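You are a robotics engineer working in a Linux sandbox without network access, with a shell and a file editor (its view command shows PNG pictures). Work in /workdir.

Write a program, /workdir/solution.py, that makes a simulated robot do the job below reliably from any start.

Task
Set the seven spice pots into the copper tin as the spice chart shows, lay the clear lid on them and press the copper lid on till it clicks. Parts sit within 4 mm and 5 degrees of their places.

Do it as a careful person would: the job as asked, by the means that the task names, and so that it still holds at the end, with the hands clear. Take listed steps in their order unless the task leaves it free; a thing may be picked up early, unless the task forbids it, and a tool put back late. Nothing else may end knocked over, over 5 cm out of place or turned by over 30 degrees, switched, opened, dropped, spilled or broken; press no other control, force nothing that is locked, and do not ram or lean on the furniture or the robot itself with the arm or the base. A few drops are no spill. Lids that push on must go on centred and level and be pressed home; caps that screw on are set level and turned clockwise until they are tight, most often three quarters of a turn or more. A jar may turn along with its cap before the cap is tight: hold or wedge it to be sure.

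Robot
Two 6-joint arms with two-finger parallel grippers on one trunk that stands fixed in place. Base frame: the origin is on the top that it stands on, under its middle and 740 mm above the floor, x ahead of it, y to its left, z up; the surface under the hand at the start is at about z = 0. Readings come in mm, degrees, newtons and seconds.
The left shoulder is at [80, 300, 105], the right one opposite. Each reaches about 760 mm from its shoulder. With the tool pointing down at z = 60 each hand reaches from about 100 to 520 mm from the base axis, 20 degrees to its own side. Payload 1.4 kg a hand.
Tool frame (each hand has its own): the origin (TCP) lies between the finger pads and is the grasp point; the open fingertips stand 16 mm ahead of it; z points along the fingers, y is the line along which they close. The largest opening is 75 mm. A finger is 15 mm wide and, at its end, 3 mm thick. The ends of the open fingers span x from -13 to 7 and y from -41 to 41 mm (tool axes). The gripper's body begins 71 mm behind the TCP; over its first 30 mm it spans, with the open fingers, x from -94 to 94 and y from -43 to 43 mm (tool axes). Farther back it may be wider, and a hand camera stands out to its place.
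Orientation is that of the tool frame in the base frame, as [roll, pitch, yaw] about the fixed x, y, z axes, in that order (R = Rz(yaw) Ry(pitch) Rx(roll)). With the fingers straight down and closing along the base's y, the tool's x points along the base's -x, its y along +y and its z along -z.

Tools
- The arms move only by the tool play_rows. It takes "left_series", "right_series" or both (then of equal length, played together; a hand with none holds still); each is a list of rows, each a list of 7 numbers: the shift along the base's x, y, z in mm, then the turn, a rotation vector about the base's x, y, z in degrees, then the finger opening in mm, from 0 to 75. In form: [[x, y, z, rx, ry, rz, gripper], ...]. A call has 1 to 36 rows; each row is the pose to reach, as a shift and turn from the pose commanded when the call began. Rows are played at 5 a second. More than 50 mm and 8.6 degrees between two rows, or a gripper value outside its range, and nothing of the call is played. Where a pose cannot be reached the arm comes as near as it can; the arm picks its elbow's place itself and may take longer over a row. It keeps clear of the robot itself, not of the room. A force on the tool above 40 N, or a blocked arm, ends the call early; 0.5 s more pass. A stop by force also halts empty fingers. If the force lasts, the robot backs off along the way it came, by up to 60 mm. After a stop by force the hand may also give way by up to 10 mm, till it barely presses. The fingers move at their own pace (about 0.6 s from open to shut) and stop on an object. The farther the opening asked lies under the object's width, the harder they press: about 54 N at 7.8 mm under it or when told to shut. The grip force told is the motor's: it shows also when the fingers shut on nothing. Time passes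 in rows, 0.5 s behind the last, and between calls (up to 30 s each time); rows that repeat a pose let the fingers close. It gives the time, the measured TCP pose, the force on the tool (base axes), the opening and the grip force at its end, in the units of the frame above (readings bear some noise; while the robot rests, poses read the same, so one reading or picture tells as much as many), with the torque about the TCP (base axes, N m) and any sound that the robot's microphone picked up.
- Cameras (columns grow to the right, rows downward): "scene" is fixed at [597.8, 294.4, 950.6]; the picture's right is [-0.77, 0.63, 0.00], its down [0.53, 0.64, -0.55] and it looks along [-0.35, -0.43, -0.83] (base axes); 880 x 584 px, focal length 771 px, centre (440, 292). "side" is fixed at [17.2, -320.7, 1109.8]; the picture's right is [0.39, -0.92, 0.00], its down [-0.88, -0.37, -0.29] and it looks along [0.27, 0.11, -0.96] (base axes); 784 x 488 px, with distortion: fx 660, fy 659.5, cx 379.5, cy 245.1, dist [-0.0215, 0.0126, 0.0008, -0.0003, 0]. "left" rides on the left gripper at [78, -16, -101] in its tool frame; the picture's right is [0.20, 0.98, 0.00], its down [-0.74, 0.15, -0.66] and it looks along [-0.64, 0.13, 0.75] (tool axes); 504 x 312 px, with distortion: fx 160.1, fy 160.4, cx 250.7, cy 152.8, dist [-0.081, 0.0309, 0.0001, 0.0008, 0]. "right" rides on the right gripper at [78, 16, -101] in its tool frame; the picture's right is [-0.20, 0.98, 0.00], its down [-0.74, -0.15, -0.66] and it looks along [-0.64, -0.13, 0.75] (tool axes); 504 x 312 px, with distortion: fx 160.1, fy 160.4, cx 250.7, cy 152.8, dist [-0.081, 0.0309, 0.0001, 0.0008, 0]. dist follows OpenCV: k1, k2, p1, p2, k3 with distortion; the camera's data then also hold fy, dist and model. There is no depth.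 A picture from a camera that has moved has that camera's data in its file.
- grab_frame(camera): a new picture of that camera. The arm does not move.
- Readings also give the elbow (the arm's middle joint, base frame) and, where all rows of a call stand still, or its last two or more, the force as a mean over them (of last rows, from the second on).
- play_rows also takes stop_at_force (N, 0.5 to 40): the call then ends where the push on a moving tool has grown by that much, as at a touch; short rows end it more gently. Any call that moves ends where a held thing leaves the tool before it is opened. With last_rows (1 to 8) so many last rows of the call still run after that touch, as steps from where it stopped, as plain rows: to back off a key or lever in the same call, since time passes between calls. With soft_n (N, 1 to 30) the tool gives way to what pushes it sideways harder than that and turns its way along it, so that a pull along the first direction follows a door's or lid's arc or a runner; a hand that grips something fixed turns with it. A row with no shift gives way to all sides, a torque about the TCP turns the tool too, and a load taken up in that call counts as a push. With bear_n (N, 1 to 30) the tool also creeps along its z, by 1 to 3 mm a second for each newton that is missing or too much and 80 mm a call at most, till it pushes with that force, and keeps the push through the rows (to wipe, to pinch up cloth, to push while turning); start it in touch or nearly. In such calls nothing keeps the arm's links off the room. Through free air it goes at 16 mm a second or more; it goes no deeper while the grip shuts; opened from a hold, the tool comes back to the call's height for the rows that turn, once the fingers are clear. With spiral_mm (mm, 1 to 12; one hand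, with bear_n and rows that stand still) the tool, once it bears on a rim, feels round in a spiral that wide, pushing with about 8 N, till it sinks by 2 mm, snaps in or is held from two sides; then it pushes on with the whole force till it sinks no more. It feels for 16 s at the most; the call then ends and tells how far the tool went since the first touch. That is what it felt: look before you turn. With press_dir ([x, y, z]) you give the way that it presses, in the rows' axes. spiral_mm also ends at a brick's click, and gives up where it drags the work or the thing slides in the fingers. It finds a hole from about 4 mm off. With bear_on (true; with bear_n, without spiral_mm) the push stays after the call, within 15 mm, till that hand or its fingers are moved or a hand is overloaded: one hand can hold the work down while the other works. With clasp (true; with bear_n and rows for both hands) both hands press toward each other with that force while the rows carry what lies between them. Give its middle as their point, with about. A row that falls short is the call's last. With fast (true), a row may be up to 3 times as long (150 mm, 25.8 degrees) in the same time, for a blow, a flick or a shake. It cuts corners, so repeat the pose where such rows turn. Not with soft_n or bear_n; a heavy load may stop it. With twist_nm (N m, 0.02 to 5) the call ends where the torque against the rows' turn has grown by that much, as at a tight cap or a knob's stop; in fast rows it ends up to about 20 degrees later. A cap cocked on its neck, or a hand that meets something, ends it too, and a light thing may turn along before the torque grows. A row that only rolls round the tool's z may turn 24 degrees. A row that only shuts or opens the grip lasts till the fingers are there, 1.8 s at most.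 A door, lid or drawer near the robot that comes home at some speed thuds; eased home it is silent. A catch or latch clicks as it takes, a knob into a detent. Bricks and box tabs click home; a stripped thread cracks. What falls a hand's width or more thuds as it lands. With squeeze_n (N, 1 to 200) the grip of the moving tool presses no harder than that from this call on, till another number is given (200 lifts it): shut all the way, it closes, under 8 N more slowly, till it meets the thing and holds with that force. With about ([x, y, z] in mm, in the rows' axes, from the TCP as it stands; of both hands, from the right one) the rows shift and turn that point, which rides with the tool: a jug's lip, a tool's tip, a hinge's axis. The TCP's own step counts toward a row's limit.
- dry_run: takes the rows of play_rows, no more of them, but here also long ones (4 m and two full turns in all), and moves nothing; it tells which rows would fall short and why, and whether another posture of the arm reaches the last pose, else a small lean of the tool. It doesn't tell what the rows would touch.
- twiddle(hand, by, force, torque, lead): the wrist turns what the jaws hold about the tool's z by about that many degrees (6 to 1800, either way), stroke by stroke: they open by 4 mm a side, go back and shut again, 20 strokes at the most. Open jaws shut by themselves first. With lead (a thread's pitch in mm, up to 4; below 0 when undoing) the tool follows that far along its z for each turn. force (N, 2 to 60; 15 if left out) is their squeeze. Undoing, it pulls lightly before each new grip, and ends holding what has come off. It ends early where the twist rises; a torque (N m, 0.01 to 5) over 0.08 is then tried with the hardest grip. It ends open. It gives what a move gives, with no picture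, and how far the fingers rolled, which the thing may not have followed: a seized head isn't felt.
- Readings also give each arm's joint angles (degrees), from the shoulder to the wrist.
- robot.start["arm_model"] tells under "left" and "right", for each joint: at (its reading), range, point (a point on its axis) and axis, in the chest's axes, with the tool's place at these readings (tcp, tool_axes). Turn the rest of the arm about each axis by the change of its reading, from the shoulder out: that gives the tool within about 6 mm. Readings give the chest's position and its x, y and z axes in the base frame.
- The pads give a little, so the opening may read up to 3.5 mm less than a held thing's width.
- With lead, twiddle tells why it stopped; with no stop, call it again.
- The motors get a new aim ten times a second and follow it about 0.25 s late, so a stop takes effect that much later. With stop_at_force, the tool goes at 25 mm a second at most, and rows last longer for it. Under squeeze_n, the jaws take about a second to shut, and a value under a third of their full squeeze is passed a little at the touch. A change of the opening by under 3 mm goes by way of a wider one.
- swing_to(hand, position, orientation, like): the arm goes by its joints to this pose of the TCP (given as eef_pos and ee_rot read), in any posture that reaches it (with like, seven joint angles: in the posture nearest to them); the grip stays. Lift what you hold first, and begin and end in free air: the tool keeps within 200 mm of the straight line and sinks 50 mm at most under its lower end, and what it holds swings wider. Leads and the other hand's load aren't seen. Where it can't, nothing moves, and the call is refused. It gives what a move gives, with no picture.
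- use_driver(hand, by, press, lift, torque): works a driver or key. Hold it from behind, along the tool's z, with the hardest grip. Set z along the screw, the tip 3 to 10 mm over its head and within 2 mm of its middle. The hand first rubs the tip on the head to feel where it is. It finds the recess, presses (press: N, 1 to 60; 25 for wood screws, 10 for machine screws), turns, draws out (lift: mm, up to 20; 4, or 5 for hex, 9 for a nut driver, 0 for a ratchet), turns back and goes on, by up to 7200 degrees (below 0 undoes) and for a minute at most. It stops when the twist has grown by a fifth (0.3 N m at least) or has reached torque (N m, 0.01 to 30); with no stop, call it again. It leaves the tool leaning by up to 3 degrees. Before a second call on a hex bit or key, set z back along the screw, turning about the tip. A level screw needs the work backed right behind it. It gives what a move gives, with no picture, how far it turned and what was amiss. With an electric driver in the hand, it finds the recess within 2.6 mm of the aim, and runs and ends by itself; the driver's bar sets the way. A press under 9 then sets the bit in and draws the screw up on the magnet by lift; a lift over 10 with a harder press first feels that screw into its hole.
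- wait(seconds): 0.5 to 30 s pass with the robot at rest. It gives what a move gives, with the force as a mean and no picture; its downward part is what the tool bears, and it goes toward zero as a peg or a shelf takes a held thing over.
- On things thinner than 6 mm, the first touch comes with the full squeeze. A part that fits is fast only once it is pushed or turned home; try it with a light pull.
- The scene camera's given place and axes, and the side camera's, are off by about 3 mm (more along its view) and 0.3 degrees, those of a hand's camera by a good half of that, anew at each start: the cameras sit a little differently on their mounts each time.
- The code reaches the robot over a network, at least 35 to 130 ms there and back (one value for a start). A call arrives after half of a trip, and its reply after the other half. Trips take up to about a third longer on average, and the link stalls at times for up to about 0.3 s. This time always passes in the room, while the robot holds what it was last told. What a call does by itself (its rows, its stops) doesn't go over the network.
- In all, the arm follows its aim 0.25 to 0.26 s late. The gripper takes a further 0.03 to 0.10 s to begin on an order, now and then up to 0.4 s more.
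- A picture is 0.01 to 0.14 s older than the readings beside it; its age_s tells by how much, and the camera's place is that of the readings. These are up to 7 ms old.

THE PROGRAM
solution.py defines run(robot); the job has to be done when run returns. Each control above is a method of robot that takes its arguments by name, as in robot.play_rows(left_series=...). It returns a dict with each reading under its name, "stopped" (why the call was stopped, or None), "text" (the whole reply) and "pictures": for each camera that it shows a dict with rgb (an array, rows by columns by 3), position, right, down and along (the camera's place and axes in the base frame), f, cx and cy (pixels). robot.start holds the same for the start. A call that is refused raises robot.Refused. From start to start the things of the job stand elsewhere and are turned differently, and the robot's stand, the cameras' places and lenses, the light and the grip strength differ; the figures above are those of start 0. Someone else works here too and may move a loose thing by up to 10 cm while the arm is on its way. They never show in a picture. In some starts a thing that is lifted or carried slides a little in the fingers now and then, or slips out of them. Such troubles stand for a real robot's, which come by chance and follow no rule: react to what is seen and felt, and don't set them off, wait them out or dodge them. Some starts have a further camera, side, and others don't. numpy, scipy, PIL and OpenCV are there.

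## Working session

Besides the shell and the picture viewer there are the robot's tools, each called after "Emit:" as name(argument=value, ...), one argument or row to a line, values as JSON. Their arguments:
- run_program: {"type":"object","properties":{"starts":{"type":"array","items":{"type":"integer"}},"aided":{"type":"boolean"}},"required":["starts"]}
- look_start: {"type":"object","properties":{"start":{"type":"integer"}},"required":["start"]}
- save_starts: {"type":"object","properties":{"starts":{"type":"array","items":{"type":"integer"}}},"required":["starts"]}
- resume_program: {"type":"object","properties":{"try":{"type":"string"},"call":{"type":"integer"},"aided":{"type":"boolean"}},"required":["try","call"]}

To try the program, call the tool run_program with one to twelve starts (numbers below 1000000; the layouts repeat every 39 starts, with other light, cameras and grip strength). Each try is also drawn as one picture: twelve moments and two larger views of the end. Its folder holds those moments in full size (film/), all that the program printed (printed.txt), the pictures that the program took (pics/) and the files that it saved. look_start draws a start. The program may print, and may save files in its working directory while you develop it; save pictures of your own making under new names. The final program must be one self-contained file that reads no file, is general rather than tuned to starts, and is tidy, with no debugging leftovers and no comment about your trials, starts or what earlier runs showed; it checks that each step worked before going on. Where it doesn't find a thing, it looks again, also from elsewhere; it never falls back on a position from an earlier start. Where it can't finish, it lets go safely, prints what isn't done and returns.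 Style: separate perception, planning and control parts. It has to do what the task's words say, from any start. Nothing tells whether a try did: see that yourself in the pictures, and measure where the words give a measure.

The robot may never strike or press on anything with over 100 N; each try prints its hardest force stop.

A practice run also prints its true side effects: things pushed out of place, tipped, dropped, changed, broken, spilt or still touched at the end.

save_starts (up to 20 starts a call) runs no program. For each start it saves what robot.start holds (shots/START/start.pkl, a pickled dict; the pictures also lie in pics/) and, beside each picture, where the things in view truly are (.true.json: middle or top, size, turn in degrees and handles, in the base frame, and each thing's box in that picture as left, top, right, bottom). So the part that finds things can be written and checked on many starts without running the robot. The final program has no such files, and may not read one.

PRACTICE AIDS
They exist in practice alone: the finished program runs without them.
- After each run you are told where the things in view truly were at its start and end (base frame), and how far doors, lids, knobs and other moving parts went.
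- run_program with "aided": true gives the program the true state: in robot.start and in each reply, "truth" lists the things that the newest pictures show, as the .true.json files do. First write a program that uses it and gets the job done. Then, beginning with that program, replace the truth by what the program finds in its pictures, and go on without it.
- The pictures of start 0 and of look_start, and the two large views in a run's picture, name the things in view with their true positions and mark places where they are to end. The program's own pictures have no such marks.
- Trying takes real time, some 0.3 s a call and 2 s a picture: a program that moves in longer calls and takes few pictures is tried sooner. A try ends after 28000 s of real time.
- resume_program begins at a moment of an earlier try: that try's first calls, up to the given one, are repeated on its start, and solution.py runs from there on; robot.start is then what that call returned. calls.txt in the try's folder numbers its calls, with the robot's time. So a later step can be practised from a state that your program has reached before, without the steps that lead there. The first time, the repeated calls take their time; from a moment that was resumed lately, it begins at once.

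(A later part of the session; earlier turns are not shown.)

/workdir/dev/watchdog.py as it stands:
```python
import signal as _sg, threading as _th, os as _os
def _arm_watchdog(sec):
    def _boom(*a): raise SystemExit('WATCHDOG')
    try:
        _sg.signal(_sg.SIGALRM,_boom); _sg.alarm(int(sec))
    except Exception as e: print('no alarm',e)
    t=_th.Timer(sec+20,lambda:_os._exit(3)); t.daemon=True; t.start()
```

Emit:
run_program(
  starts=[10,5,0,3,23,29],
  aided=true,
)

```text
start 10: the program ran to its end; ended at 538 s after 423 calls; force stops 0; side effects: none; picture: runs/014_start10/film.png
truly, at the start (base frame, mm): copper spice tin middle [290.0, 0.0, 33.0], turned -90.0 degrees; salt pot middle [118.0, -109.0, 18.0], turned 0.0 degrees; turmeric pot middle [372.0, 150.0, 28.0], turned -90.0 degrees; chilli pot middle [432.0, 63.0, 28.0], turned 90.0 degrees; fennel pot middle [126.0, 42.0, 18.0], turned -98.0 degrees; mustard pot middle [343.0, -170.0, 28.0], turned 108.0 degrees; dry mango pot middle [118.0, 181.0, 18.0], turned -91.0 degrees; cumin pot middle [437.0, -171.0, 28.0], turned 116.0 degrees; clear inner lid middle [323.0, 351.0, 19.0], turned 11.0 degrees; copper window lid middle [326.0, -333.0, 32.0], turned 2.0 degrees; saffron napkin middle [596.0, 391.0, 18.0], its own corners [[677.0, 476.0, 1.0], [582.0, 444.0, 1.0], [526.0, 393.0, 1.0], [648.0, 309.0, 2.0]], 30% lying open; red checked tea towel middle [409.0, -545.0, 27.0], its own corners [[535.0, -581.0, 5.0], [433.0, -544.0, 1.0], [270.0, -505.0, 3.0], [407.0, -472.0, 1.0]], 18% lying open; teak board middle [330.0, 0.0, 5.0], turned -90.0 degrees; spice chart middle [620.0, -51.0, 133.0], turned -90.0 degrees
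truly, at the end (base frame, mm): copper spice tin middle [293.0, 2.0, 33.0], turned -90.0 degrees; salt pot middle [293.0, 2.0, 32.0], turned -24.0 degrees; turmeric pot middle [344.0, 31.0, 32.0], turned -87.0 degrees; chilli pot middle [342.0, -27.0, 32.0], turned 179.0 degrees; fennel pot middle [286.0, -57.0, 32.0], turned 6.0 degrees; mustard pot middle [240.0, -25.0, 32.0], turned -160.0 degrees; dry mango pot middle [241.0, 30.0, 32.0], turned -72.0 degrees; cumin pot middle [295.0, 58.0, 32.0], turned 150.0 degrees; clear inner lid middle [293.0, 0.0, 59.0], turned -55.0 degrees; copper window lid middle [293.0, 2.0, 69.0], turned 93.0 degrees; red checked tea towel middle [409.0, -545.0, 27.0], its own corners [[535.0, -581.0, 5.0], [433.0, -544.0, 1.0], [270.0, -505.0, 3.0], [407.0, -472.0, 1.0]], 18% lying open; teak board middle [330.0, 0.0, 5.0], turned -90.0 degrees; saffron napkin middle [596.0, 391.0, 18.0], its own corners [[677.0, 476.0, 1.0], [582.0, 444.0, 1.0], [526.0, 393.0, 1.0], [648.0, 309.0, 2.0]], 30% lying open
turmeric: it slipped out of the fingers
dry mango: the fingers did not get down to it
fennel: the fingers did not get down to it
turmeric: the fingers did not get down to it
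chilli: the fingers did not get down to it
real 517 cpu 49

start 5: the program ran to its end; ended at 643 s after 574 calls; force stops 0; side effects: none; picture: runs/014_start5/film.png
truly, at the start (base frame, mm): copper spice tin middle [290.0, -100.0, 33.0], turned -90.0 degrees; salt pot middle [288.0, -250.0, 28.0], turned -90.0 degrees; turmeric pot middle [349.0, 80.0, 28.0], turned 14.0 degrees; chilli pot middle [454.0, -119.0, 28.0], turned 146.0 degrees; fennel pot middle [137.0, -154.0, 23.0], turned -56.0 degrees; mustard pot middle [186.0, -269.0, 28.0], turned -4.0 degrees; dry mango pot middle [113.0, 71.0, 18.0], turned -138.0 degrees; cumin pot middle [125.0, -60.0, 18.0], turned 48.0 degrees; clear inner lid middle [291.0, 275.0, 19.0], turned -132.0 degrees; copper window lid middle [310.0, -405.0, 32.0], turned -90.0 degrees; saffron napkin middle [596.0, 291.0, 18.0], its own corners [[677.0, 376.0, 1.0], [582.0, 344.0, 1.0], [526.0, 293.0, 1.0], [648.0, 209.0, 2.0]], 30% lying open; teak board middle [330.0, -100.0, 5.0], turned -90.0 degrees; spice chart middle [618.0, -136.0, 133.0], turned -88.0 degrees; red checked tea towel middle [409.0, -645.0, 27.0], its own corners [[535.0, -681.0, 5.0], [433.0, -644.0, 1.0], [270.0, -605.0, 3.0], [407.0, -572.0, 1.0]], 18% lying open
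truly, at the end (base frame, mm): copper spice tin middle [291.0, -100.0, 33.0], turned -90.0 degrees; salt pot middle [292.0, -101.0, 32.0], turned -65.0 degrees; turmeric pot middle [343.0, -74.0, 32.0], turned 10.0 degrees; chilli pot middle [341.0, -129.0, 32.0], turned -147.0 degrees; fennel pot middle [293.0, -159.0, 32.0], turned 12.0 degrees; mustard pot middle [244.0, -136.0, 32.0], turned 114.0 degrees; dry mango pot middle [239.0, -71.0, 32.0], turned -123.0 degrees; cumin pot middle [297.0, -41.0, 32.0], turned 104.0 degrees; clear inner lid middle [291.0, -100.0, 59.0], turned 174.0 degrees; copper window lid middle [291.0, -100.0, 69.0], turned -24.0 degrees; red checked tea towel middle [409.0, -645.0, 27.0], its own corners [[535.0, -681.0, 5.0], [433.0, -644.0, 1.0], [270.0, -605.0, 3.0], [407.0, -572.0, 1.0]], 18% lying open; saffron napkin middle [596.0, 291.0, 18.0], its own corners [[677.0, 376.0, 1.0], [582.0, 344.0, 1.0], [526.0, 293.0, 1.0], [648.0, 209.0, 2.0]], 30% lying open; teak board middle [330.0, -100.0, 5.0], turned -90.0 degrees
salt: it slipped out of the fingers
salt: it slipped out of the fingers
chilli: it slipped out of the fingers
mustard: it slipped out of the fingers
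fennel: the fingers did not get down to it
fennel: the fingers did not get down to it
dry mango: the fingers did not get down to it
cumin: the fingers did not get down to it
real 606 cpu 64

start 0: the program ran to its end; ended at 433 s after 370 calls; force stops 0; side effects: none; picture: runs/014_start0/film.png
truly, at the start (base frame, mm): copper spice tin middle [240.0, -192.0, 33.0], turned -172.0 degrees; salt pot middle [417.0, -271.0, 28.0], turned 27.0 degrees; turmeric pot middle [409.0, -30.0, 28.0], turned 39.0 degrees; chilli pot middle [477.0, -469.0, 28.0], turned 9.0 degrees; fennel pot middle [182.0, -31.0, 28.0], turned 112.0 degrees; mustard pot middle [144.0, -428.0, 24.0], turned 54.0 degrees; dry mango pot middle [288.0, -50.0, 28.0], turned -90.0 degrees; cumin pot middle [436.0, -147.0, 28.0], turned 69.0 degrees; clear inner lid middle [343.0, 129.0, 19.0], turned -91.0 degrees; copper window lid middle [310.0, -505.0, 32.0], turned -90.0 degrees; teak board middle [330.0, -200.0, 5.0], turned -90.0 degrees; spice chart middle [615.0, -211.0, 133.0], turned -91.0 degrees; saffron napkin middle [596.0, 191.0, 18.0], its own corners [[677.0, 276.0, 1.0], [582.0, 244.0, 1.0], [526.0, 193.0, 1.0], [648.0, 109.0, 2.0]], 30% lying open
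truly, at the end (base frame, mm): copper spice tin middle [232.0, -191.0, 33.0], turned -169.0 degrees; salt pot middle [232.0, -194.0, 32.0], turned 48.0 degrees; turmeric pot middle [276.0, -152.0, 32.0], turned 116.0 degrees; chilli pot middle [285.0, -215.0, 32.0], turned 48.0 degrees; fennel pot middle [242.0, -250.0, 32.0], turned 73.0 degrees; mustard pot middle [186.0, -228.0, 32.0], turned 162.0 degrees; dry mango pot middle [179.0, -164.0, 32.0], turned -29.0 degrees; cumin pot middle [225.0, -133.0, 32.0], turned 63.0 degrees; clear inner lid middle [343.0, 129.0, 19.0], turned -91.0 degrees; copper window lid middle [310.0, -505.0, 32.0], turned -90.0 degrees; teak board middle [330.0, -200.0, 5.0], turned -90.0 degrees; saffron napkin middle [596.0, 191.0, 18.0], its own corners [[677.0, 276.0, 1.0], [582.0, 244.0, 1.0], [526.0, 193.0, 1.0], [648.0, 109.0, 2.0]], 30% lying open; red checked tea towel middle [409.0, -745.0, 27.0], its own corners [[535.0, -781.0, 5.0], [433.0, -744.0, 1.0], [270.0, -705.0, 3.0], [407.0, -672.0, 1.0]], 18% lying open; spice chart middle [615.0, -211.0, 133.0], turned -91.0 degrees
mustard: the fingers did not get down to it
mustard: the fingers did not get down to it
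mustard: the fingers did not get down to it
mustard: the fingers did not get down to it
mustard: the fingers did not get down to it
mustard: the fingers did not get down to it
Stopped, mustard: the fingers did not get down to it. Not done: mustard, clear lid, copper lid.
real 454 cpu 49

start 3: the program ran to its end; ended at 300 s after 233 calls; force stops 0; side effects: none; picture: runs/014_start3/film.png
truly, at the start (base frame, mm): copper spice tin middle [290.0, -100.0, 33.0], turned -90.0 degrees; salt pot middle [145.0, -243.0, 24.0], turned -75.0 degrees; turmeric pot middle [457.0, 44.0, 28.0], turned -125.0 degrees; chilli pot middle [457.0, -162.0, 28.0], turned 15.0 degrees; fennel pot middle [130.0, -122.0, 18.0], turned 166.0 degrees; mustard pot middle [142.0, -340.0, 24.0], turned -92.0 degrees; dry mango pot middle [146.0, 3.0, 25.0], turned 102.0 degrees; cumin pot middle [372.0, -250.0, 28.0], turned -90.0 degrees; clear inner lid middle [274.0, 212.0, 19.0], turned -7.0 degrees; copper window lid middle [310.0, -405.0, 32.0], turned -90.0 degrees; saffron napkin middle [596.0, 291.0, 18.0], its own corners [[677.0, 376.0, 1.0], [582.0, 344.0, 1.0], [526.0, 293.0, 1.0], [648.0, 209.0, 2.0]], 30% lying open; teak board middle [330.0, -100.0, 5.0], turned -90.0 degrees; spice chart middle [610.0, -100.0, 133.0], turned -90.0 degrees; red checked tea towel middle [409.0, -645.0, 27.0], its own corners [[535.0, -681.0, 5.0], [433.0, -644.0, 1.0], [270.0, -605.0, 3.0], [407.0, -572.0, 1.0]], 18% lying open
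truly, at the end (base frame, mm): copper spice tin middle [290.0, -98.0, 33.0], turned -91.0 degrees; salt pot middle [288.0, -99.0, 32.0], turned -95.0 degrees; turmeric pot middle [341.0, -68.0, 32.0], turned -90.0 degrees; chilli pot middle [341.0, -128.0, 32.0], turned 70.0 degrees; fennel pot middle [290.0, -157.0, 32.0], turned 87.0 degrees; mustard pot middle [142.0, -340.0, 24.0], turned -92.0 degrees; dry mango pot middle [240.0, -69.0, 32.0], turned 48.0 degrees; cumin pot middle [290.0, -40.0, 32.0], turned 107.0 degrees; clear inner lid middle [274.0, 212.0, 19.0], turned -7.0 degrees; copper window lid middle [310.0, -405.0, 32.0], turned -90.0 degrees; red checked tea towel middle [409.0, -645.0, 27.0], its own corners [[535.0, -681.0, 5.0], [433.0, -644.0, 1.0], [270.0, -605.0, 3.0], [407.0, -572.0, 1.0]], 18% lying open; saffron napkin middle [596.0, 291.0, 18.0], its own corners [[677.0, 376.0, 1.0], [582.0, 344.0, 1.0], [526.0, 293.0, 1.0], [648.0, 209.0, 2.0]], 30% lying open; teak board middle [330.0, -100.0, 5.0], turned -90.0 degrees
mustard: found no way to get a hand to it
mustard: found no way to get a hand to it
mustard: found no way to get a hand to it
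mustard: found no way to get a hand to it
mustard: found no way to get a hand to it
mustard: found no way to get a hand to it
mustard: found no way to get a hand to it
mustard: found no way to get a hand to it
Stopped, mustard: found no way to get a hand to it. Not done: mustard, clear lid, copper lid.
real 330 cpu 68

start 23: the program ran to its end; ended at 754 s after 693 calls; force stops 0; side effects: none; picture: runs/014_start23/film.png
truly, at the start (base frame, mm): copper spice tin middle [290.0, -200.0, 33.0], turned -90.0 degrees; salt pot middle [119.0, -121.0, 18.0], turned -145.0 degrees; turmeric pot middle [418.0, 75.0, 28.0], turned -38.0 degrees; chilli pot middle [370.0, -349.0, 28.0], turned -38.0 degrees; fennel pot middle [435.0, -124.0, 28.0], turned 101.0 degrees; mustard pot middle [140.0, -403.0, 23.0], turned 138.0 degrees; dry mango pot middle [456.0, -225.0, 28.0], turned 158.0 degrees; cumin pot middle [149.0, -248.0, 25.0], turned 178.0 degrees; clear inner lid middle [227.0, 136.0, 19.0], turned -48.0 degrees; copper window lid middle [310.0, -505.0, 32.0], turned -90.0 degrees; teak board middle [330.0, -200.0, 5.0], turned -90.0 degrees; saffron napkin middle [596.0, 191.0, 18.0], its own corners [[677.0, 276.0, 1.0], [582.0, 244.0, 1.0], [526.0, 193.0, 1.0], [648.0, 109.0, 2.0]], 30% lying open; spice chart middle [624.0, -173.0, 133.0], turned -89.0 degrees
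truly, at the end (base frame, mm): copper spice tin middle [293.0, -201.0, 33.0], turned -91.0 degrees; salt pot middle [293.0, -199.0, 32.0], turned 161.0 degrees; turmeric pot middle [344.0, -173.0, 32.0], turned 6.0 degrees; chilli pot middle [342.0, -229.0, 32.0], turned -179.0 degrees; fennel pot middle [292.0, -260.0, 32.0], turned 72.0 degrees; mustard pot middle [243.0, -233.0, 32.0], turned -7.0 degrees; dry mango pot middle [243.0, -172.0, 32.0], turned -154.0 degrees; cumin pot middle [295.0, -141.0, 32.0], turned 175.0 degrees; clear inner lid middle [292.0, -200.0, 59.0], turned -108.0 degrees; copper window lid middle [293.0, -201.0, 69.0], turned -31.0 degrees; teak board middle [330.0, -200.0, 5.0], turned -90.0 degrees; saffron napkin middle [596.0, 191.0, 18.0], its own corners [[677.0, 276.0, 1.0], [582.0, 244.0, 1.0], [526.0, 193.0, 1.0], [648.0, 109.0, 2.0]], 30% lying open; red checked tea towel middle [409.0, -745.0, 27.0], its own corners [[535.0, -781.0, 5.0], [433.0, -744.0, 1.0], [270.0, -705.0, 3.0], [407.0, -672.0, 1.0]], 18% lying open; spice chart middle [624.0, -173.0, 133.0], turned -89.0 degrees
mustard: it does not go into its place
fennel: the fingers did not get down to it
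fennel: the fingers did not get down to it
dry mango: the fingers did not get down to it
dry mango: the fingers did not get down to it
dry mango: the fingers did not get down to it
chilli: the fingers did not get down to it
chilli: the fingers did not get down to it
chilli: it does not go into its place
cumin: the fingers did not get down to it
mustard: the fingers did not get down to it
real 773 cpu 90

start 29: the program ran to its end; ended at 344 s after 306 calls; force stops 0; side effects: none; picture: runs/014_start29/film.png
truly, at the start (base frame, mm): copper spice tin middle [282.0, 110.0, 33.0], turned -90.0 degrees; salt pot middle [136.0, 164.0, 24.0], turned 5.0 degrees; turmeric pot middle [438.0, 287.0, 28.0], turned -153.0 degrees; chilli pot middle [400.0, -48.0, 28.0], turned 2.0 degrees; fennel pot middle [366.0, 425.0, 28.0], turned -29.0 degrees; mustard pot middle [160.0, -92.0, 28.0], turned -171.0 degrees; dry mango pot middle [296.0, 243.0, 28.0], turned -87.0 degrees; cumin pot middle [439.0, 160.0, 28.0], turned 164.0 degrees; clear inner lid middle [227.0, 443.0, 19.0], turned 179.0 degrees; copper window lid middle [299.0, -195.0, 32.0], turned -90.0 degrees; red checked tea towel middle [409.0, -445.0, 27.0], its own corners [[535.0, -481.0, 5.0], [433.0, -444.0, 1.0], [270.0, -405.0, 3.0], [407.0, -372.0, 1.0]], 18% lying open; teak board middle [322.0, 110.0, 5.0], turned -90.0 degrees; saffron napkin middle [596.0, 491.0, 18.0], its own corners [[681.0, 576.0, 1.0], [582.0, 544.0, 1.0], [523.0, 492.0, 2.0], [648.0, 410.0, 3.0]], 29% lying open; spice chart middle [609.0, 27.0, 133.0], turned -90.0 degrees
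truly, at the end (base frame, mm): copper spice tin middle [282.0, 110.0, 33.0], turned -90.0 degrees; salt pot middle [284.0, 109.0, 32.0], turned 35.0 degrees; turmeric pot middle [334.0, 138.0, 32.0], turned -172.0 degrees; chilli pot middle [333.0, 81.0, 32.0], turned 31.0 degrees; fennel pot middle [283.0, 51.0, 32.0], turned -76.0 degrees; mustard pot middle [230.0, 80.0, 32.0], turned -136.0 degrees; dry mango pot middle [231.0, 140.0, 32.0], turned 26.0 degrees; cumin pot middle [283.0, 169.0, 32.0], turned -130.0 degrees; clear inner lid middle [282.0, 109.0, 59.0], turned 95.0 degrees; copper window lid middle [282.0, 110.0, 69.0], turned -18.0 degrees; red checked tea towel middle [409.0, -445.0, 27.0], its own corners [[535.0, -481.0, 5.0], [433.0, -444.0, 1.0], [270.0, -405.0, 3.0], [407.0, -372.0, 1.0]], 18% lying open; teak board middle [322.0, 110.0, 5.0], turned -90.0 degrees; saffron napkin middle [596.0, 491.0, 18.0], its own corners [[681.0, 576.0, 1.0], [582.0, 544.0, 1.0], [523.0, 492.0, 2.0], [648.0, 410.0, 3.0]], 29% lying open
real 342 cpu 24
```

```bash
cd /workdir/dev; python3 ev.py 14
```

```text
start0 err [ 3.  10.   5.7 11.8  7.   3.3  9. ]
    215 F [-0.8, 0.3, 9.1] w 54.2 ['stopped in row 3 (right hand): the force on the tool changed by as much as was asked']
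    231 F [-0.5, 0.6, 4.4] w 54.2 ['stopped in row 3 (right hand): the force on the tool changed by as much as was asked']
    247 F [-1.9, 0.8, 0.9] w 54.2 ['stopped in row 3 (right hand): the force on the tool changed by as much as was asked']
    261 F [0.9, -1.1, -1.0] w 54.2 ['stopped in row 3 (right hand): the force on the tool changed by as much as was asked']
    291 F [-1.3, -0.5, 3.6] w 62.5 ['stopped in row 6 (right hand): the force on the tool changed by as much as was asked']
    292 SETBACK the fingers did not get down to it
    300 F [-1.0, -0.7, 2.1] w 63.0 ['stopped in row 3 (right hand): the force on the tool changed by as much as was asked']
    301 SETBACK the fingers did not get down to it
    308 F [-0.7, 0.2, 5.3] w 62.9 ['stopped in row 3 (right hand): the force on the tool changed by as much as was asked']
    309 SETBACK the fingers did not get down to it
    317 F [-0.1, 3.5, 0.0] w 63.0 ['stopped in row 6 (left hand): the force on the tool changed by as much as was asked']
    318 SETBACK the fingers did not get down to it
    326 F [-0.7, -0.9, 4.1] w 63.0 ['stopped in row 3 (right hand): the force on the tool changed by as much as was asked']
    327 SETBACK the fingers did not get down to it
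    368 F [-1.2, -0.5, 0.4] w 63.0 ['stopped in row 5 (right hand): the force on the tool changed by as much as was asked']
    369 SETBACK the fingers did not get down to it
    369 SETBACK mustard: the fingers did not get down to it
start10 err [0.  7.  1.4 0.6 3.  1.9 3.3]
    121 SETBACK it slipped out of the fingers
    243 F [-1.7, 1.9, 1.7] w 75.0 ['stopped in row 6 (left hand): the force on the tool changed by as much as was asked']
    244 SETBACK the fingers did not get down to it
    293 F [-1.0, -3.0, 1.1] w 62.9 ['stopped in row 6 (right hand): the force on the tool changed by as much as was asked']
    294 SETBACK the fingers did not get down to it
    301 F [-1.0, 1.3, -0.5] w 62.9 ['stopped in row 6 (left hand): the force on the tool changed by as much as was asked']
    302 SETBACK the fingers did not get down to it
    343 F [-0.6, -1.5, -0.1] w 74.7 ['stopped in row 6 (right hand): the force on the tool changed by as much as was asked']
    344 SETBACK the fingers did not get down to it
    417 F [1.0, 0.6, 22.7] w 21.4 ['heard: snap']
start23 err [2.  1.3 1.8 1.3 2.7 0.4 2.9]
    144 PLAN cumin [ 141.5 -249.4   42.9  -19.8    0.9] left cost 5.1 lean -36 open 74 q [ 72.  49.  62.  52.  73. 106.] via [207.8 -86.8 
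    238 F [-0.2, -1.7, 0.8] w 74.7 ["right hand out of reach, approached as far as the arm can: row 5 (row 5: the arm would meet the robot's body"]
    252 F [-1.9, -0.1, 2.2] w 53.7 ['stopped in row 3 (right hand): the force on the tool changed by as much as was asked']
    266 F [-0.2, -1.6, 2.4] w 53.7 ['stopped in row 2 (right hand): the force on the tool changed by as much as was asked']
    280 F [-1.5, 0.6, 6.4] w 53.7 ['stopped in row 3 (right hand): the force on the tool changed by as much as was asked']
    295 F [-0.9, -1.1, -0.9] w 53.7 ['stopped in row 4 (right hand): the force on the tool changed by as much as was asked']
    310 F [-0.8, -0.6, 0.0] w 53.7 ['stopped in row 5 (right hand): the force on the tool changed by as much as was asked']
    324 F [-2.0, -0.9, 0.4] w 53.7 ['stopped in row 5 (right hand): the force on the tool changed by as much as was asked']
    327 SETBACK it does not go into its place
    363 F [-2.3, -0.1, 2.6] w 54.6 ['stopped in row 3 (right hand): the force on the tool changed by as much as was asked']
    375 F [-2.1, -0.1, 0.3] w 75.0 ['stopped in row 6 (right hand): the force on the tool changed by as much as was asked']
    376 SETBACK the fingers did not get down to it
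    384 F [-2.2, -1.2, 3.3] w 75.0 ['stopped in row 6 (right hand): the force on the tool changed by as much as was asked']
    385 SETBACK the fingers did not get down to it
    419 F [-0.2, -0.8, 3.4] w 75.0 ['stopped in row 5 (right hand): the force on the tool changed by as much as was asked']
    420 SETBACK the fingers did not get down to it
    432 SETBACK the fingers did not get down to it
    441 F [-0.5, -1.1, -1.0] w 75.0 ['stopped in row 6 (right hand): the force on the tool changed by as much as was asked']
    442 SETBACK the fingers did not get down to it
    477 F [-2.4, -0.8, 0.8] w 75.0 ['stopped in row 5 (right hand): the force on the tool changed by as much as was asked']
    478 SETBACK the fingers did not get down to it
    484 F [0.9, 1.8, 5.0] w 63.0 ['stopped in row 4 (right hand): the force on the tool changed by as much as was asked']
    485 SETBACK the fingers did not get down to it
    507 F [-0.9, 0.9, 3.1] w 54.6 ['stopped in row 5 (right hand): the force on the tool changed by as much as was asked']
    520 F [-1.4, -0.1, 1.4] w 54.6 ['stopped in row 4 (right hand): the force on the tool changed by as much as was asked']
    535 F [-2.4, 0.8, -0.1] w 54.6 ['stopped in row 4 (right hand): the force on the tool changed by as much as was asked']
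    549 F [-1.9, 0.7, 0.3] w 54.6 ['stopped in row 4 (right hand): the force on the tool changed by as much as was asked']
    563 F [-2.5, -0.1, 0.7] w 54.6 ['stopped in row 4 (right hand): the force on the tool changed by as much as was asked']
    577 F [-2.8, -0.3, 0.9] w 54.6 ['stopped in row 4 (right hand): the force on the tool changed by as much as was asked']
    580 SETBACK it does not go into its place
    632 SETBACK the fingers did not get down to it
    640 F [-0.7, -0.9, 3.2] w 63.0 ['stopped in row 5 (right hand): the force on the tool changed by as much as was asked']
    641 SETBACK the fingers did not get down to it
    687 F [0.7, -3.1, 23.6] w 21.6 ['heard: snap']
start29 err [2.2 1.3 0.6 1.9 1.3 1.1 1.8]
    300 F [-2.6, 1.2, 25.2] w 21.6 ['heard: snap']
start3 err [  2.2   0.8   1.1   1.1   0.2   0.4 234.2]
    7 LOST {'turmeric'}
    28 LOST {'mustard'}
    173 LOST {'mustard'}
    192 PLAN mustard [ 136.3 -339.9   41.8  -14.5   -0.8] right cost 10.6 lean -24 open 74 q [-11. -20. 143.  67.  94. -17.] via [ 263.9 -
    193 F [1.5, -0.7, 1.3] w 74.7 ["right hand out of reach, approached as far as the arm can: row 7 (row 7: the arm would meet the robot's body"]
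    194 DRY 195 right hand would fall short: row 1, 2, 3, 4 (row 1: the arm would meet the robot's body; short by 14.0 mm and 0.0 degrees;
    194 PLAN mustard [ 136.2 -340.    42.1  -14.7   -0.7] right cost 11.1 lean -36 open 74 q [-17.  -5. 137.  69.  92. -11.] via [207.8  1
    196 F [0.6, -0.6, 1.0] w 74.7 ["right hand out of reach, approached as far as the arm can: row 1 (row 1: the arm would meet the robot's body"]
    197 DRY 198 right hand would fall short: row 1, 2, 3, 4 (row 1: the arm would meet the robot's body; short by 14.0 mm and 3.0 degrees;
    197 PLAN mustard [ 136.2 -340.    42.3  -14.8   -0.7] right cost 12.5 lean -36 open 74 q [-30.  -2. 136.  70.  87.  -8.] via [207.8  1
    199 F [-1.7, -0.1, -0.8] w 74.7 ["right hand out of reach, approached as far as the arm can: row 3 (row 3: the arm would meet the robot's body"]
    200 DRY 201 right hand would fall short: row 1, 2, 3, 4 (row 1: the arm would meet the robot's body; short by 16.0 mm and 5.0 degrees;
    200 PLAN mustard [ 136.1 -339.9   42.1  -14.7   -0.7] right cost 13.3 lean -36 open 74 q [ -4.  -8. 140.  69.  98. -14.] via [207.8  1
    202 F [-0.2, 0.6, -0.2] w 74.7 ["right hand out of reach, approached as far as the arm can: row 1 (row 1: the arm would meet the robot's body"]
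    203 DRY 204 right hand would fall short: row 1, 2, 3, 4 (row 1: the arm would meet the robot's body; short by 16.0 mm and 5.0 degrees;
    203 PLAN mustard [ 136.1 -339.8   42.1  -14.7   -0.7] right cost 15.5 lean -24 open 74 q [ -3. -23. 145.  67.  97. -19.] via [ 263.9 -
    205 F [-0.5, -0.9, 0.2] w 74.7 ["right hand out of reach, approached as far as the arm can: row 1 (row 1: the arm would meet the robot's body"]
    206 DRY 207 right hand would fall short: row 1, 2, 3, 4 (row 1: the arm would meet the robot's body; short by 15.0 mm and 6.0 degrees;
    206 PLAN mustard [ 136.1 -339.8   42.1  -14.6   -0.7] right cost 16.0 lean -48 open 74 q [ -2.   6. 135.  71. 100. -10.] via [ 432.2 -
    208 F [-1.4, 0.2, -0.8] w 74.7 ["right hand out of reach, approached as far as the arm can: row 2 (row 2: the arm would meet the robot's body"]
    209 DRY 210 right hand would fall short: row 1, 2, 3, 4 (row 1: the arm would meet the robot's body; short by 15.0 mm and 5.0 degrees;
    209 PLAN none mustard
    212 SETBACK found no way to get a hand to it
    212 PLAN none mustard
    214 SETBACK found no way to get a hand to it
    214 PLAN none mustard
    216 SETBACK found no way to get a hand to it
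    216 PLAN mustard [ 136.1 -339.8   42.2  -13.5   -0.3] right cost 17.7 lean -36 open 74 q [-25.  -2. 136.  70.  89.  -8.] via [207.8  1
    217 F [-1.3, 1.0, -0.6] w 74.7 ["right hand out of reach, approached as far as the arm can: row 7 (row 7: the arm would meet the robot's body"]
    218 DRY 219 right hand would fall short: row 1, 2, 3, 4 (row 1: the arm would meet the robot's body; short by 17.0 mm and 3.0 degrees;
    218 PLAN mustard [ 136.2 -339.7   42.2  -13.4   -0.2] right cost 17.8 lean -36 open 74 q [-12.  -5. 137.  69.  94. -11.] via [207.8  1
    220 F [-0.5, 1.0, -0.2] w 74.7 ["right hand out of reach, approached as far as the arm can: row 1 (row 1: the arm would meet the robot's body"]
    221 DRY 222 right hand would fall short: row 1, 2, 3, 4 (row 1: the arm would meet the robot's body; short by 17.0 mm and 7.0 degrees;
    221 PLAN none mustard
    224 SETBACK found no way to get a hand to it
    224 PLAN none mustard
    226 SETBACK found no way to get a hand to it
    226 PLAN none mustard
    228 SETBACK found no way to get a hand to it
    228 PLAN none mustard
    230 SETBACK found no way to get a hand to it
    230 PLAN none mustard
    232 SETBACK found no way to get a hand to it
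    232 SETBACK mustard: found no way to get a hand to it
start5 err [1.4 2.2 0.4 3.5 6.1 1.6 7.7]
    40 SETBACK it slipped out of the fingers
    65 SETBACK it slipped out of the fingers
    109 SETBACK it slipped out of the fingers
    239 DRY 240 right hand would fall short: row 1, 2, 3 (row 1: the arm would meet the robot's body; short by 8.0 mm and 0.0 degrees; no 
    241 F [-0.7, -0.3, -0.1] w 74.5 ["right hand out of reach, approached as far as the arm can: row 2 (row 2: the arm would meet the robot's body"]
    242 DRY 243 right hand would fall short: row 1, 2, 3, 4, 5, 6, 7, 8, 9 (row 1: the arm would meet the robot's body; short by 6.0 mm an
    242 PLAN mustard [ 182.2 -271.2   46.2    0.1    0.2] right cost 4.2 lean -12 open 74 q [ -6. -12. 136.  66.  84.  30.] via [ 263.9 -2
    244 F [-0.1, -1.1, -0.9] w 74.5 ["right hand out of reach, approached as far as the arm can: row 1 (row 1: the arm would meet the robot's body"]
    245 DRY 246 right hand would fall short: row 1, 2, 3, 4, 5, 6, 7, 8, 9, 10 (row 1: the arm would meet the robot's body; short by 6.0 m
    245 PLAN mustard [ 182.3 -271.2   46.2    0.1    0.2] right cost 4.1 lean -12 open 74 q [ 31. -11. 136.  66.  96. -28.] via [ 263.9 -2
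    261 SETBACK it slipped out of the fingers
    302 F [-3.3, -1.1, 2.0] w 74.9 ['stopped in row 6 (right hand): the force on the tool changed by as much as was asked']
    303 SETBACK the fingers did not get down to it
    311 F [-2.5, -1.4, -0.8] w 74.9 ['stopped in row 4 (right hand): the force on the tool changed by as much as was asked']
    312 SETBACK the fingers did not get down to it
    348 F [-0.9, -1.3, -0.3] w 74.9 ['stopped in row 6 (right hand): the force on the tool changed by as much as was asked']
    349 SETBACK the fingers did not get down to it
    426 SETBACK the fingers did not get down to it
    568 F [1.0, -2.8, 24.1] w 21.7 ['heard: snap']
```

```bash
cd /workdir/dev; ls; wc -l p*.py; cat build.sh; cat p0.py
```

```text
build.sh
cal.pkl
cal.py
cal2.py
chart.py
col.py
common.py
e1.py
e2.py
e3.py
e4.py
ed.py
ev.py
harness.py
kin.py
log.pkl
m1.py
mock0.py
o1.txt
o2.txt
old1.py
p0.py
p1.py
p2.py
p3.py
p4.py
prof.py
q1.py
rep.py
s.py
s1.pkl
s2.pkl
t1.py
t2.py
t3.py
t4.py
t5.py
t6.py
t7.py
t8.py
t9.py
tail.py
v.py
v2.py
watchdog.py
x.py
  278 p0.py
  585 p1.py
  296 p2.py
   81 p3.py
  318 p4.py
   32 prof.py
 1590 total
#!/bin/bash
cd /workdir/dev
if [ "$1" = final ]; then cat p0.py p1.py p2.py p3.py p4.py > ../solution.py
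else (cat p0.py p1.py p2.py p3.py p4.py watchdog.py; echo "_LIMIT=${1:-500}"; cat tail.py $2) > ../solution.py; fi
python3 -m py_compile ../solution.py
"""Fill the masala dabba: seven pots as on the chart, the clear lid, the copper lid.

Every part is round and of known size, so its rim gives its pose in a picture. One Kalman
filter holds the poses of the parts together with the errors of the arms and the cameras,
and the hands are steered by that estimate.

Lengths are in mm and angles in radians, unless a name or a docstring says degrees. Poses are
4 x 4 matrices. A part's frame lies in the middle of its top rim, z up. The hand frame is the
tool frame turned over: z points from the fingertips to the wrist, x away from the camera.
"""
from contextlib import suppress
from dataclasses import dataclass

import cv2
import numpy as np
from scipy import ndimage
from scipy.spatial.transform import Rotation

# ======================================================================================
# The job
# ======================================================================================

RIDGE, FALL, RISE = 0, 1, -1  # how the brightness runs, going outward across a contour
RED, BLUE = 0, 2


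@dataclass(frozen=True)
class Shape:
    radius: float
    hole: float  # radius inside which one can see through
    height: float  # from the foot to the top rim
    knob: float  # height of the knob over the top rim
    channel: int  # colour channel in which the contours show best
    contours: tuple  # (radius, depth under the top rim, kind)
    swatch: tuple  # (inner radius, outer radius, depth) of the patch that shows the colour


POT_SHAPE = Shape(27.8, 0.0, 36.0, 0.0, BLUE, ((27.1, 0.0, RIDGE),), (2.0, 13.0, 4.0))
TIN_SHAPE = Shape(90.0, 88.5, 46.0, 0.0, BLUE, ((89.7, 0.0, FALL),), (83.0, 86.0, 0.0))
CLEAR_SHAPE = Shape(85.5, 80.0, 4.0, 13.0, BLUE, ((79.8, 0.5, RISE), (85.4, 0.5, FALL)),
                    (82.0, 83.0, 0.0))
COPPER_SHAPE = Shape(93.5, 74.0, 26.5, 16.5, RED, ((73.8, 0.0, RISE), (93.5, 0.3, FALL)),
                     (80.0, 88.0, 0.0))
KNOB_RADIUS = 11.0

TIN, CLEAR_LID, COPPER_LID = "tin", "clear lid", "copper lid"

# The spice chart: the pots in the order of its steps, each with its bearing from the middle
# of the tin (degrees from straight ahead, to the left). Salt stands in the middle.
CHART = {"salt": None, "fennel": -90, "chilli": -30, "turmeric": 30,
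         "cumin": 90, "dry mango": 150, "mustard": -150}
RING_RADIUS = 58.2

SHAPES = {TIN: TIN_SHAPE, COPPER_LID: COPPER_SHAPE, CLEAR_LID: CLEAR_SHAPE,
          **{name: POT_SHAPE for name in CHART}}

# Colours as (log red/green, log green/blue, log green): mean and spread.
COLOURS = {
    "salt": ((0.055, 0.095, 5.10), (0.04, 0.05, 0.30)),
    "fennel": ((-0.11, 0.68, 4.50), (0.06, 0.12, 0.35)),
    "chilli": ((0.98, 0.18, 3.70), (0.12, 0.07, 0.40)),
    "turmeric": ((0.36, 1.20, 4.80), (0.06, 0.14, 0.35)),
    "cumin": ((0.32, 0.36, 3.80), (0.06, 0.07, 0.38)),
    "dry mango": ((0.17, 0.325, 4.90), (0.04, 0.05, 0.30)),
    "mustard": ((0.11, 0.09, 3.60), (0.05, 0.06, 0.33)),
    TIN: ((0.07, 0.13, 4.80), (0.06, 0.07, 0.50)),
    CLEAR_LID: ((0.07, 0.13, 5.00), (0.07, 0.08, 0.45)),
    COPPER_LID: ((0.55, 0.50, 4.45), (0.10, 0.12, 0.45)),
}

PALE = "salt"  # as bright as the steel around it, so its rim shows only faintly

BOARD_TOP = 10.0
BOARD_EDGE_BAND = (100.0, 180.0)  # x within which a pot may stand across the board's near edge
TIN_FLOOR = 4.0
WORK_AREA = ((60.0, 580.0), (-700.0, 640.0))
CHART_FOOT_X, CHART_LEAN = 510.0, 0.5  # the chart leans back from this line, mm per mm
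SIDES = {"right": -1, "left": 1}

# ======================================================================================
# Geometry
# ======================================================================================


def pose(position=(0, 0, 0), rotation=None):
    result = np.eye(4)
    result[:3, 3] = position
    if rotation is not None:
        result[:3, :3] = rotation
    return result


def turn(vector):
    return Rotation.from_rotvec(vector).as_matrix()


def turn_between(start, end):
    """Rotation vector that takes one pose's axes to the other's."""
    change = end[..., :3, :3] @ np.swapaxes(start[..., :3, :3], -1, -2)
    return Rotation.from_matrix(change).as_rotvec()


def twist_between(start, end):
    return np.r_[end[:3, 3] - start[:3, 3], turn_between(start, end)]


def facing(heading, lean=0.0):
    """Axes that face along a heading, their -z leaning forward (both in degrees)."""
    return turn([0, 0, np.radians(heading)]) @ turn([0, -np.radians(lean), 0])


def nudged(frame, twist):
    """The pose shifted, and turned about its own origin, by a 6-vector."""
    return pose(frame[:3, 3] + twist[:3], turn(twist[3:]) @ frame[:3, :3])


def raised(frames, height):
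    result = np.array(frames)
    result[..., 2, 3] += height
    return result


def transform(frames, points):
    return points @ np.swapaxes(frames[..., :3, :3], -1, -2) + frames[..., None, :3, 3]


def unit(vectors):
    return vectors / np.linalg.norm(vectors, axis=-1, keepdims=True)


def skew(vector):
    x, y, z = vector
    return np.array([[0, -z, y], [z, 0, -x], [-y, x, 0]])


def wrap(angle):
    return (angle + np.pi) % (2 * np.pi) - np.pi


def spokes(count):
    angles = np.arange(count) * 2 * np.pi / count
    return np.stack([np.cos(angles), np.sin(angles), np.zeros(count)], 1)


def rim_frame(states):
    """Frames of round parts from their states (x, y, z, axis slope in x, axis slope in y)."""
    states = np.asarray(states, float)
    one = np.ones(states.shape[:-1])
    frames = np.zeros(one.shape + (4, 4))
    frames[..., :3, 2] = unit(np.stack([states[..., 3], states[..., 4], one], -1))
    frames[..., :3, 0] = unit(np.stack([one, 0 * one, -states[..., 3]], -1))
    frames[..., :3, 1] = np.cross(frames[..., :3, 2], frames[..., :3, 0])
    frames[..., :3, 3] = states[..., :3]
    frames[..., 3, 3] = 1
    return frames


def rim_state(frame):
    return np.r_[frame[:3, 3], frame[:2, 2] / frame[2, 2]]


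def tilt_degrees(frame):
    return np.degrees(np.arccos(np.clip(frame[2, 2], -1, 1)))


def level_gap(a, b):
    """Distance between two poses, seen from above."""
    return np.linalg.norm(a[:2, 3] - b[:2, 3])


# ======================================================================================
# The robot's build
# ======================================================================================

TOOL_TO_HAND = np.diag([-1.0, 1.0, -1.0])
JOINTS = [0, 1, 3, 4, 5, 6]  # the third of the seven reported joints is fixed
WIDE_OPEN = 75.0
FINGERTIP = np.array([-2.0, 0.0, -16.0])  # middle of the fingers' ends
FINGER_BACK = -7.0
FINGER_SECTIONS = np.array([(-16, 3, 3), (12, 27.5, 9.5), (52, 70, 27), (66, 94, 27)], float)
PALM = np.array([(x, y, z) for x in (-8, 43, 94) for y in (-50, 0, 50) for z in (62, 100)], float)
CAMERA_BOX = np.array([(x, y, z) for x in (-96, -68) for y in (-30, 0, 30) for z in (86, 118)],
                      float)


def finger_points(opening, heights, sign):
    """Corners of one finger's cross-sections. FINGER_SECTIONS holds (z, front x, thickness)."""
    levels, fronts, thicknesses = FINGER_SECTIONS.T
    return np.array([(x, sign * (opening / 2 + y), z) for z in heights
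                     for x in (FINGER_BACK, np.interp(z, levels, fronts))
                     for y in (0, np.interp(z, levels, thicknesses))])


class Kinematics:
    """One arm: a turntable, three parallel hinges, a side hinge and a roll."""

    UPRIGHT = np.radians([0, 0, 90, 90, 90, 0])

    def __init__(self, start, side):
        model = start["arm_model"][side]
        chest = np.array(start["chest position"])
        self.limits = np.radians(model["range"])[JOINTS]
        self._angles = np.radians(model["at"])[JOINTS]
        self._points = np.array(model["point"])[JOINTS] + chest
        self._axes = unit(np.array(model["axis"])[JOINTS])
        self._tcp = np.array(model["tcp"]) + chest
        tcp, axes, points = self.forward(self.UPRIGHT)
        wrist = points[5] + axes[5] * ((points[4] - points[5]) @ axes[5])
        self.base = points[0, :2]
        self._wrist = wrist - tcp
        self._signs = np.sign([axes[0, 2], axes[4, 0], axes[5, 2]])
        chain = np.array([p[0] - self.base[0] + 1j * p[2] for p in (*points[1:4], wrist)])
        self._shoulder = chain[0]
        self._links = np.diff(chain)

    def forward(self, angles):
        """The TCP's position, the joints' axes and a point on each."""
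        rotation, shift, axes, points = np.eye(3), np.zeros(3), [], []
        for axis, point, change in zip(self._axes, self._points, angles - self._angles):
            axes.append(rotation @ axis)
            points.append(rotation @ point + shift)
            rotation = rotation @ turn(axis * change)
            shift = points[-1] - rotation @ point
        return rotation @ self._tcp + shift, np.array(axes), np.array(points)

    def inverse(self, hands, bias=0.0):
        """For hand poses: joint angles, the room to their limits in degrees, elbow positions.

        The bias is what the joints read beyond their true angles.
        """
        rotations = hands[..., :3, :3]
        wrist = hands[..., :3, 3] + rotations @ self._wrist
        outward = (wrist[..., 0] - self.base[0]) + 1j * (wrist[..., 1] - self.base[1])
        azimuth = np.angle(outward)
        cos, sin = np.cos(azimuth), np.sin(azimuth)
        ahead = cos[..., None] * rotations[..., 0, :] + sin[..., None] * rotations[..., 1, :]
        across = cos[..., None] * rotations[..., 1, :] - sin[..., None] * rotations[..., 0, :]
        pitch = np.arctan2(ahead[..., 2], rotations[..., 2, 2])
        sway = -np.arcsin(np.clip(across[..., 2], -1, 1))
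        roll = np.arctan2(across[..., 0], across[..., 1])
        upper, fore, last = self._links
        reach = np.abs(outward) + 1j * wrist[..., 2] - self._shoulder - last * np.exp(-1j * pitch)
        cosine = (np.abs(reach) ** 2 - abs(upper) ** 2 - abs(fore) ** 2) / (2 * abs(upper * fore))
        bend = np.arccos(np.clip(cosine, -1, 1))
        rise = np.angle(reach) + np.angle(abs(upper) + abs(fore) * np.exp(1j * bend))
        shoulder = np.angle(upper) - rise
        elbow = bend - np.angle(upper / fore)
        angles = self.UPRIGHT + bias + np.stack(
            [self._signs[0] * azimuth, shoulder, elbow, pitch - shoulder - elbow,
             self._signs[1] * sway, self._signs[2] * roll], -1)
        room = np.minimum(angles - self.limits[:, 0], self.limits[:, 1] - angles).min(-1)
        room = np.minimum(np.degrees(room), (np.degrees(bend) - 15) / 2)
        joint = self._shoulder + abs(upper) * np.exp(1j * rise)
        elbows = np.stack([self.base[0] + cos * joint.real, self.base[1] + sin * joint.real,
                           joint.imag], -1)
        return angles, room, elbows


class Readings:
    """The newest reply of the robot that holds readings."""

    def __init__(self, reply):
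        self.reply = reply

    def hand(self, side):
        tool = Rotation.from_euler("xyz", self.reply[side + "_ee_rot"], degrees=True)
        return pose(self.reply[side + "_eef_pos"], tool.as_matrix() @ TOOL_TO_HAND)

    def angles(self, side):
        return np.radians(self.reply[side + "_joint angles"])[JOINTS]

    def opening(self, side):
        return self.reply[side + "_gripper_width"]

    def force(self, side):
        return np.array(self.reply[side + "_ft_force"])
```

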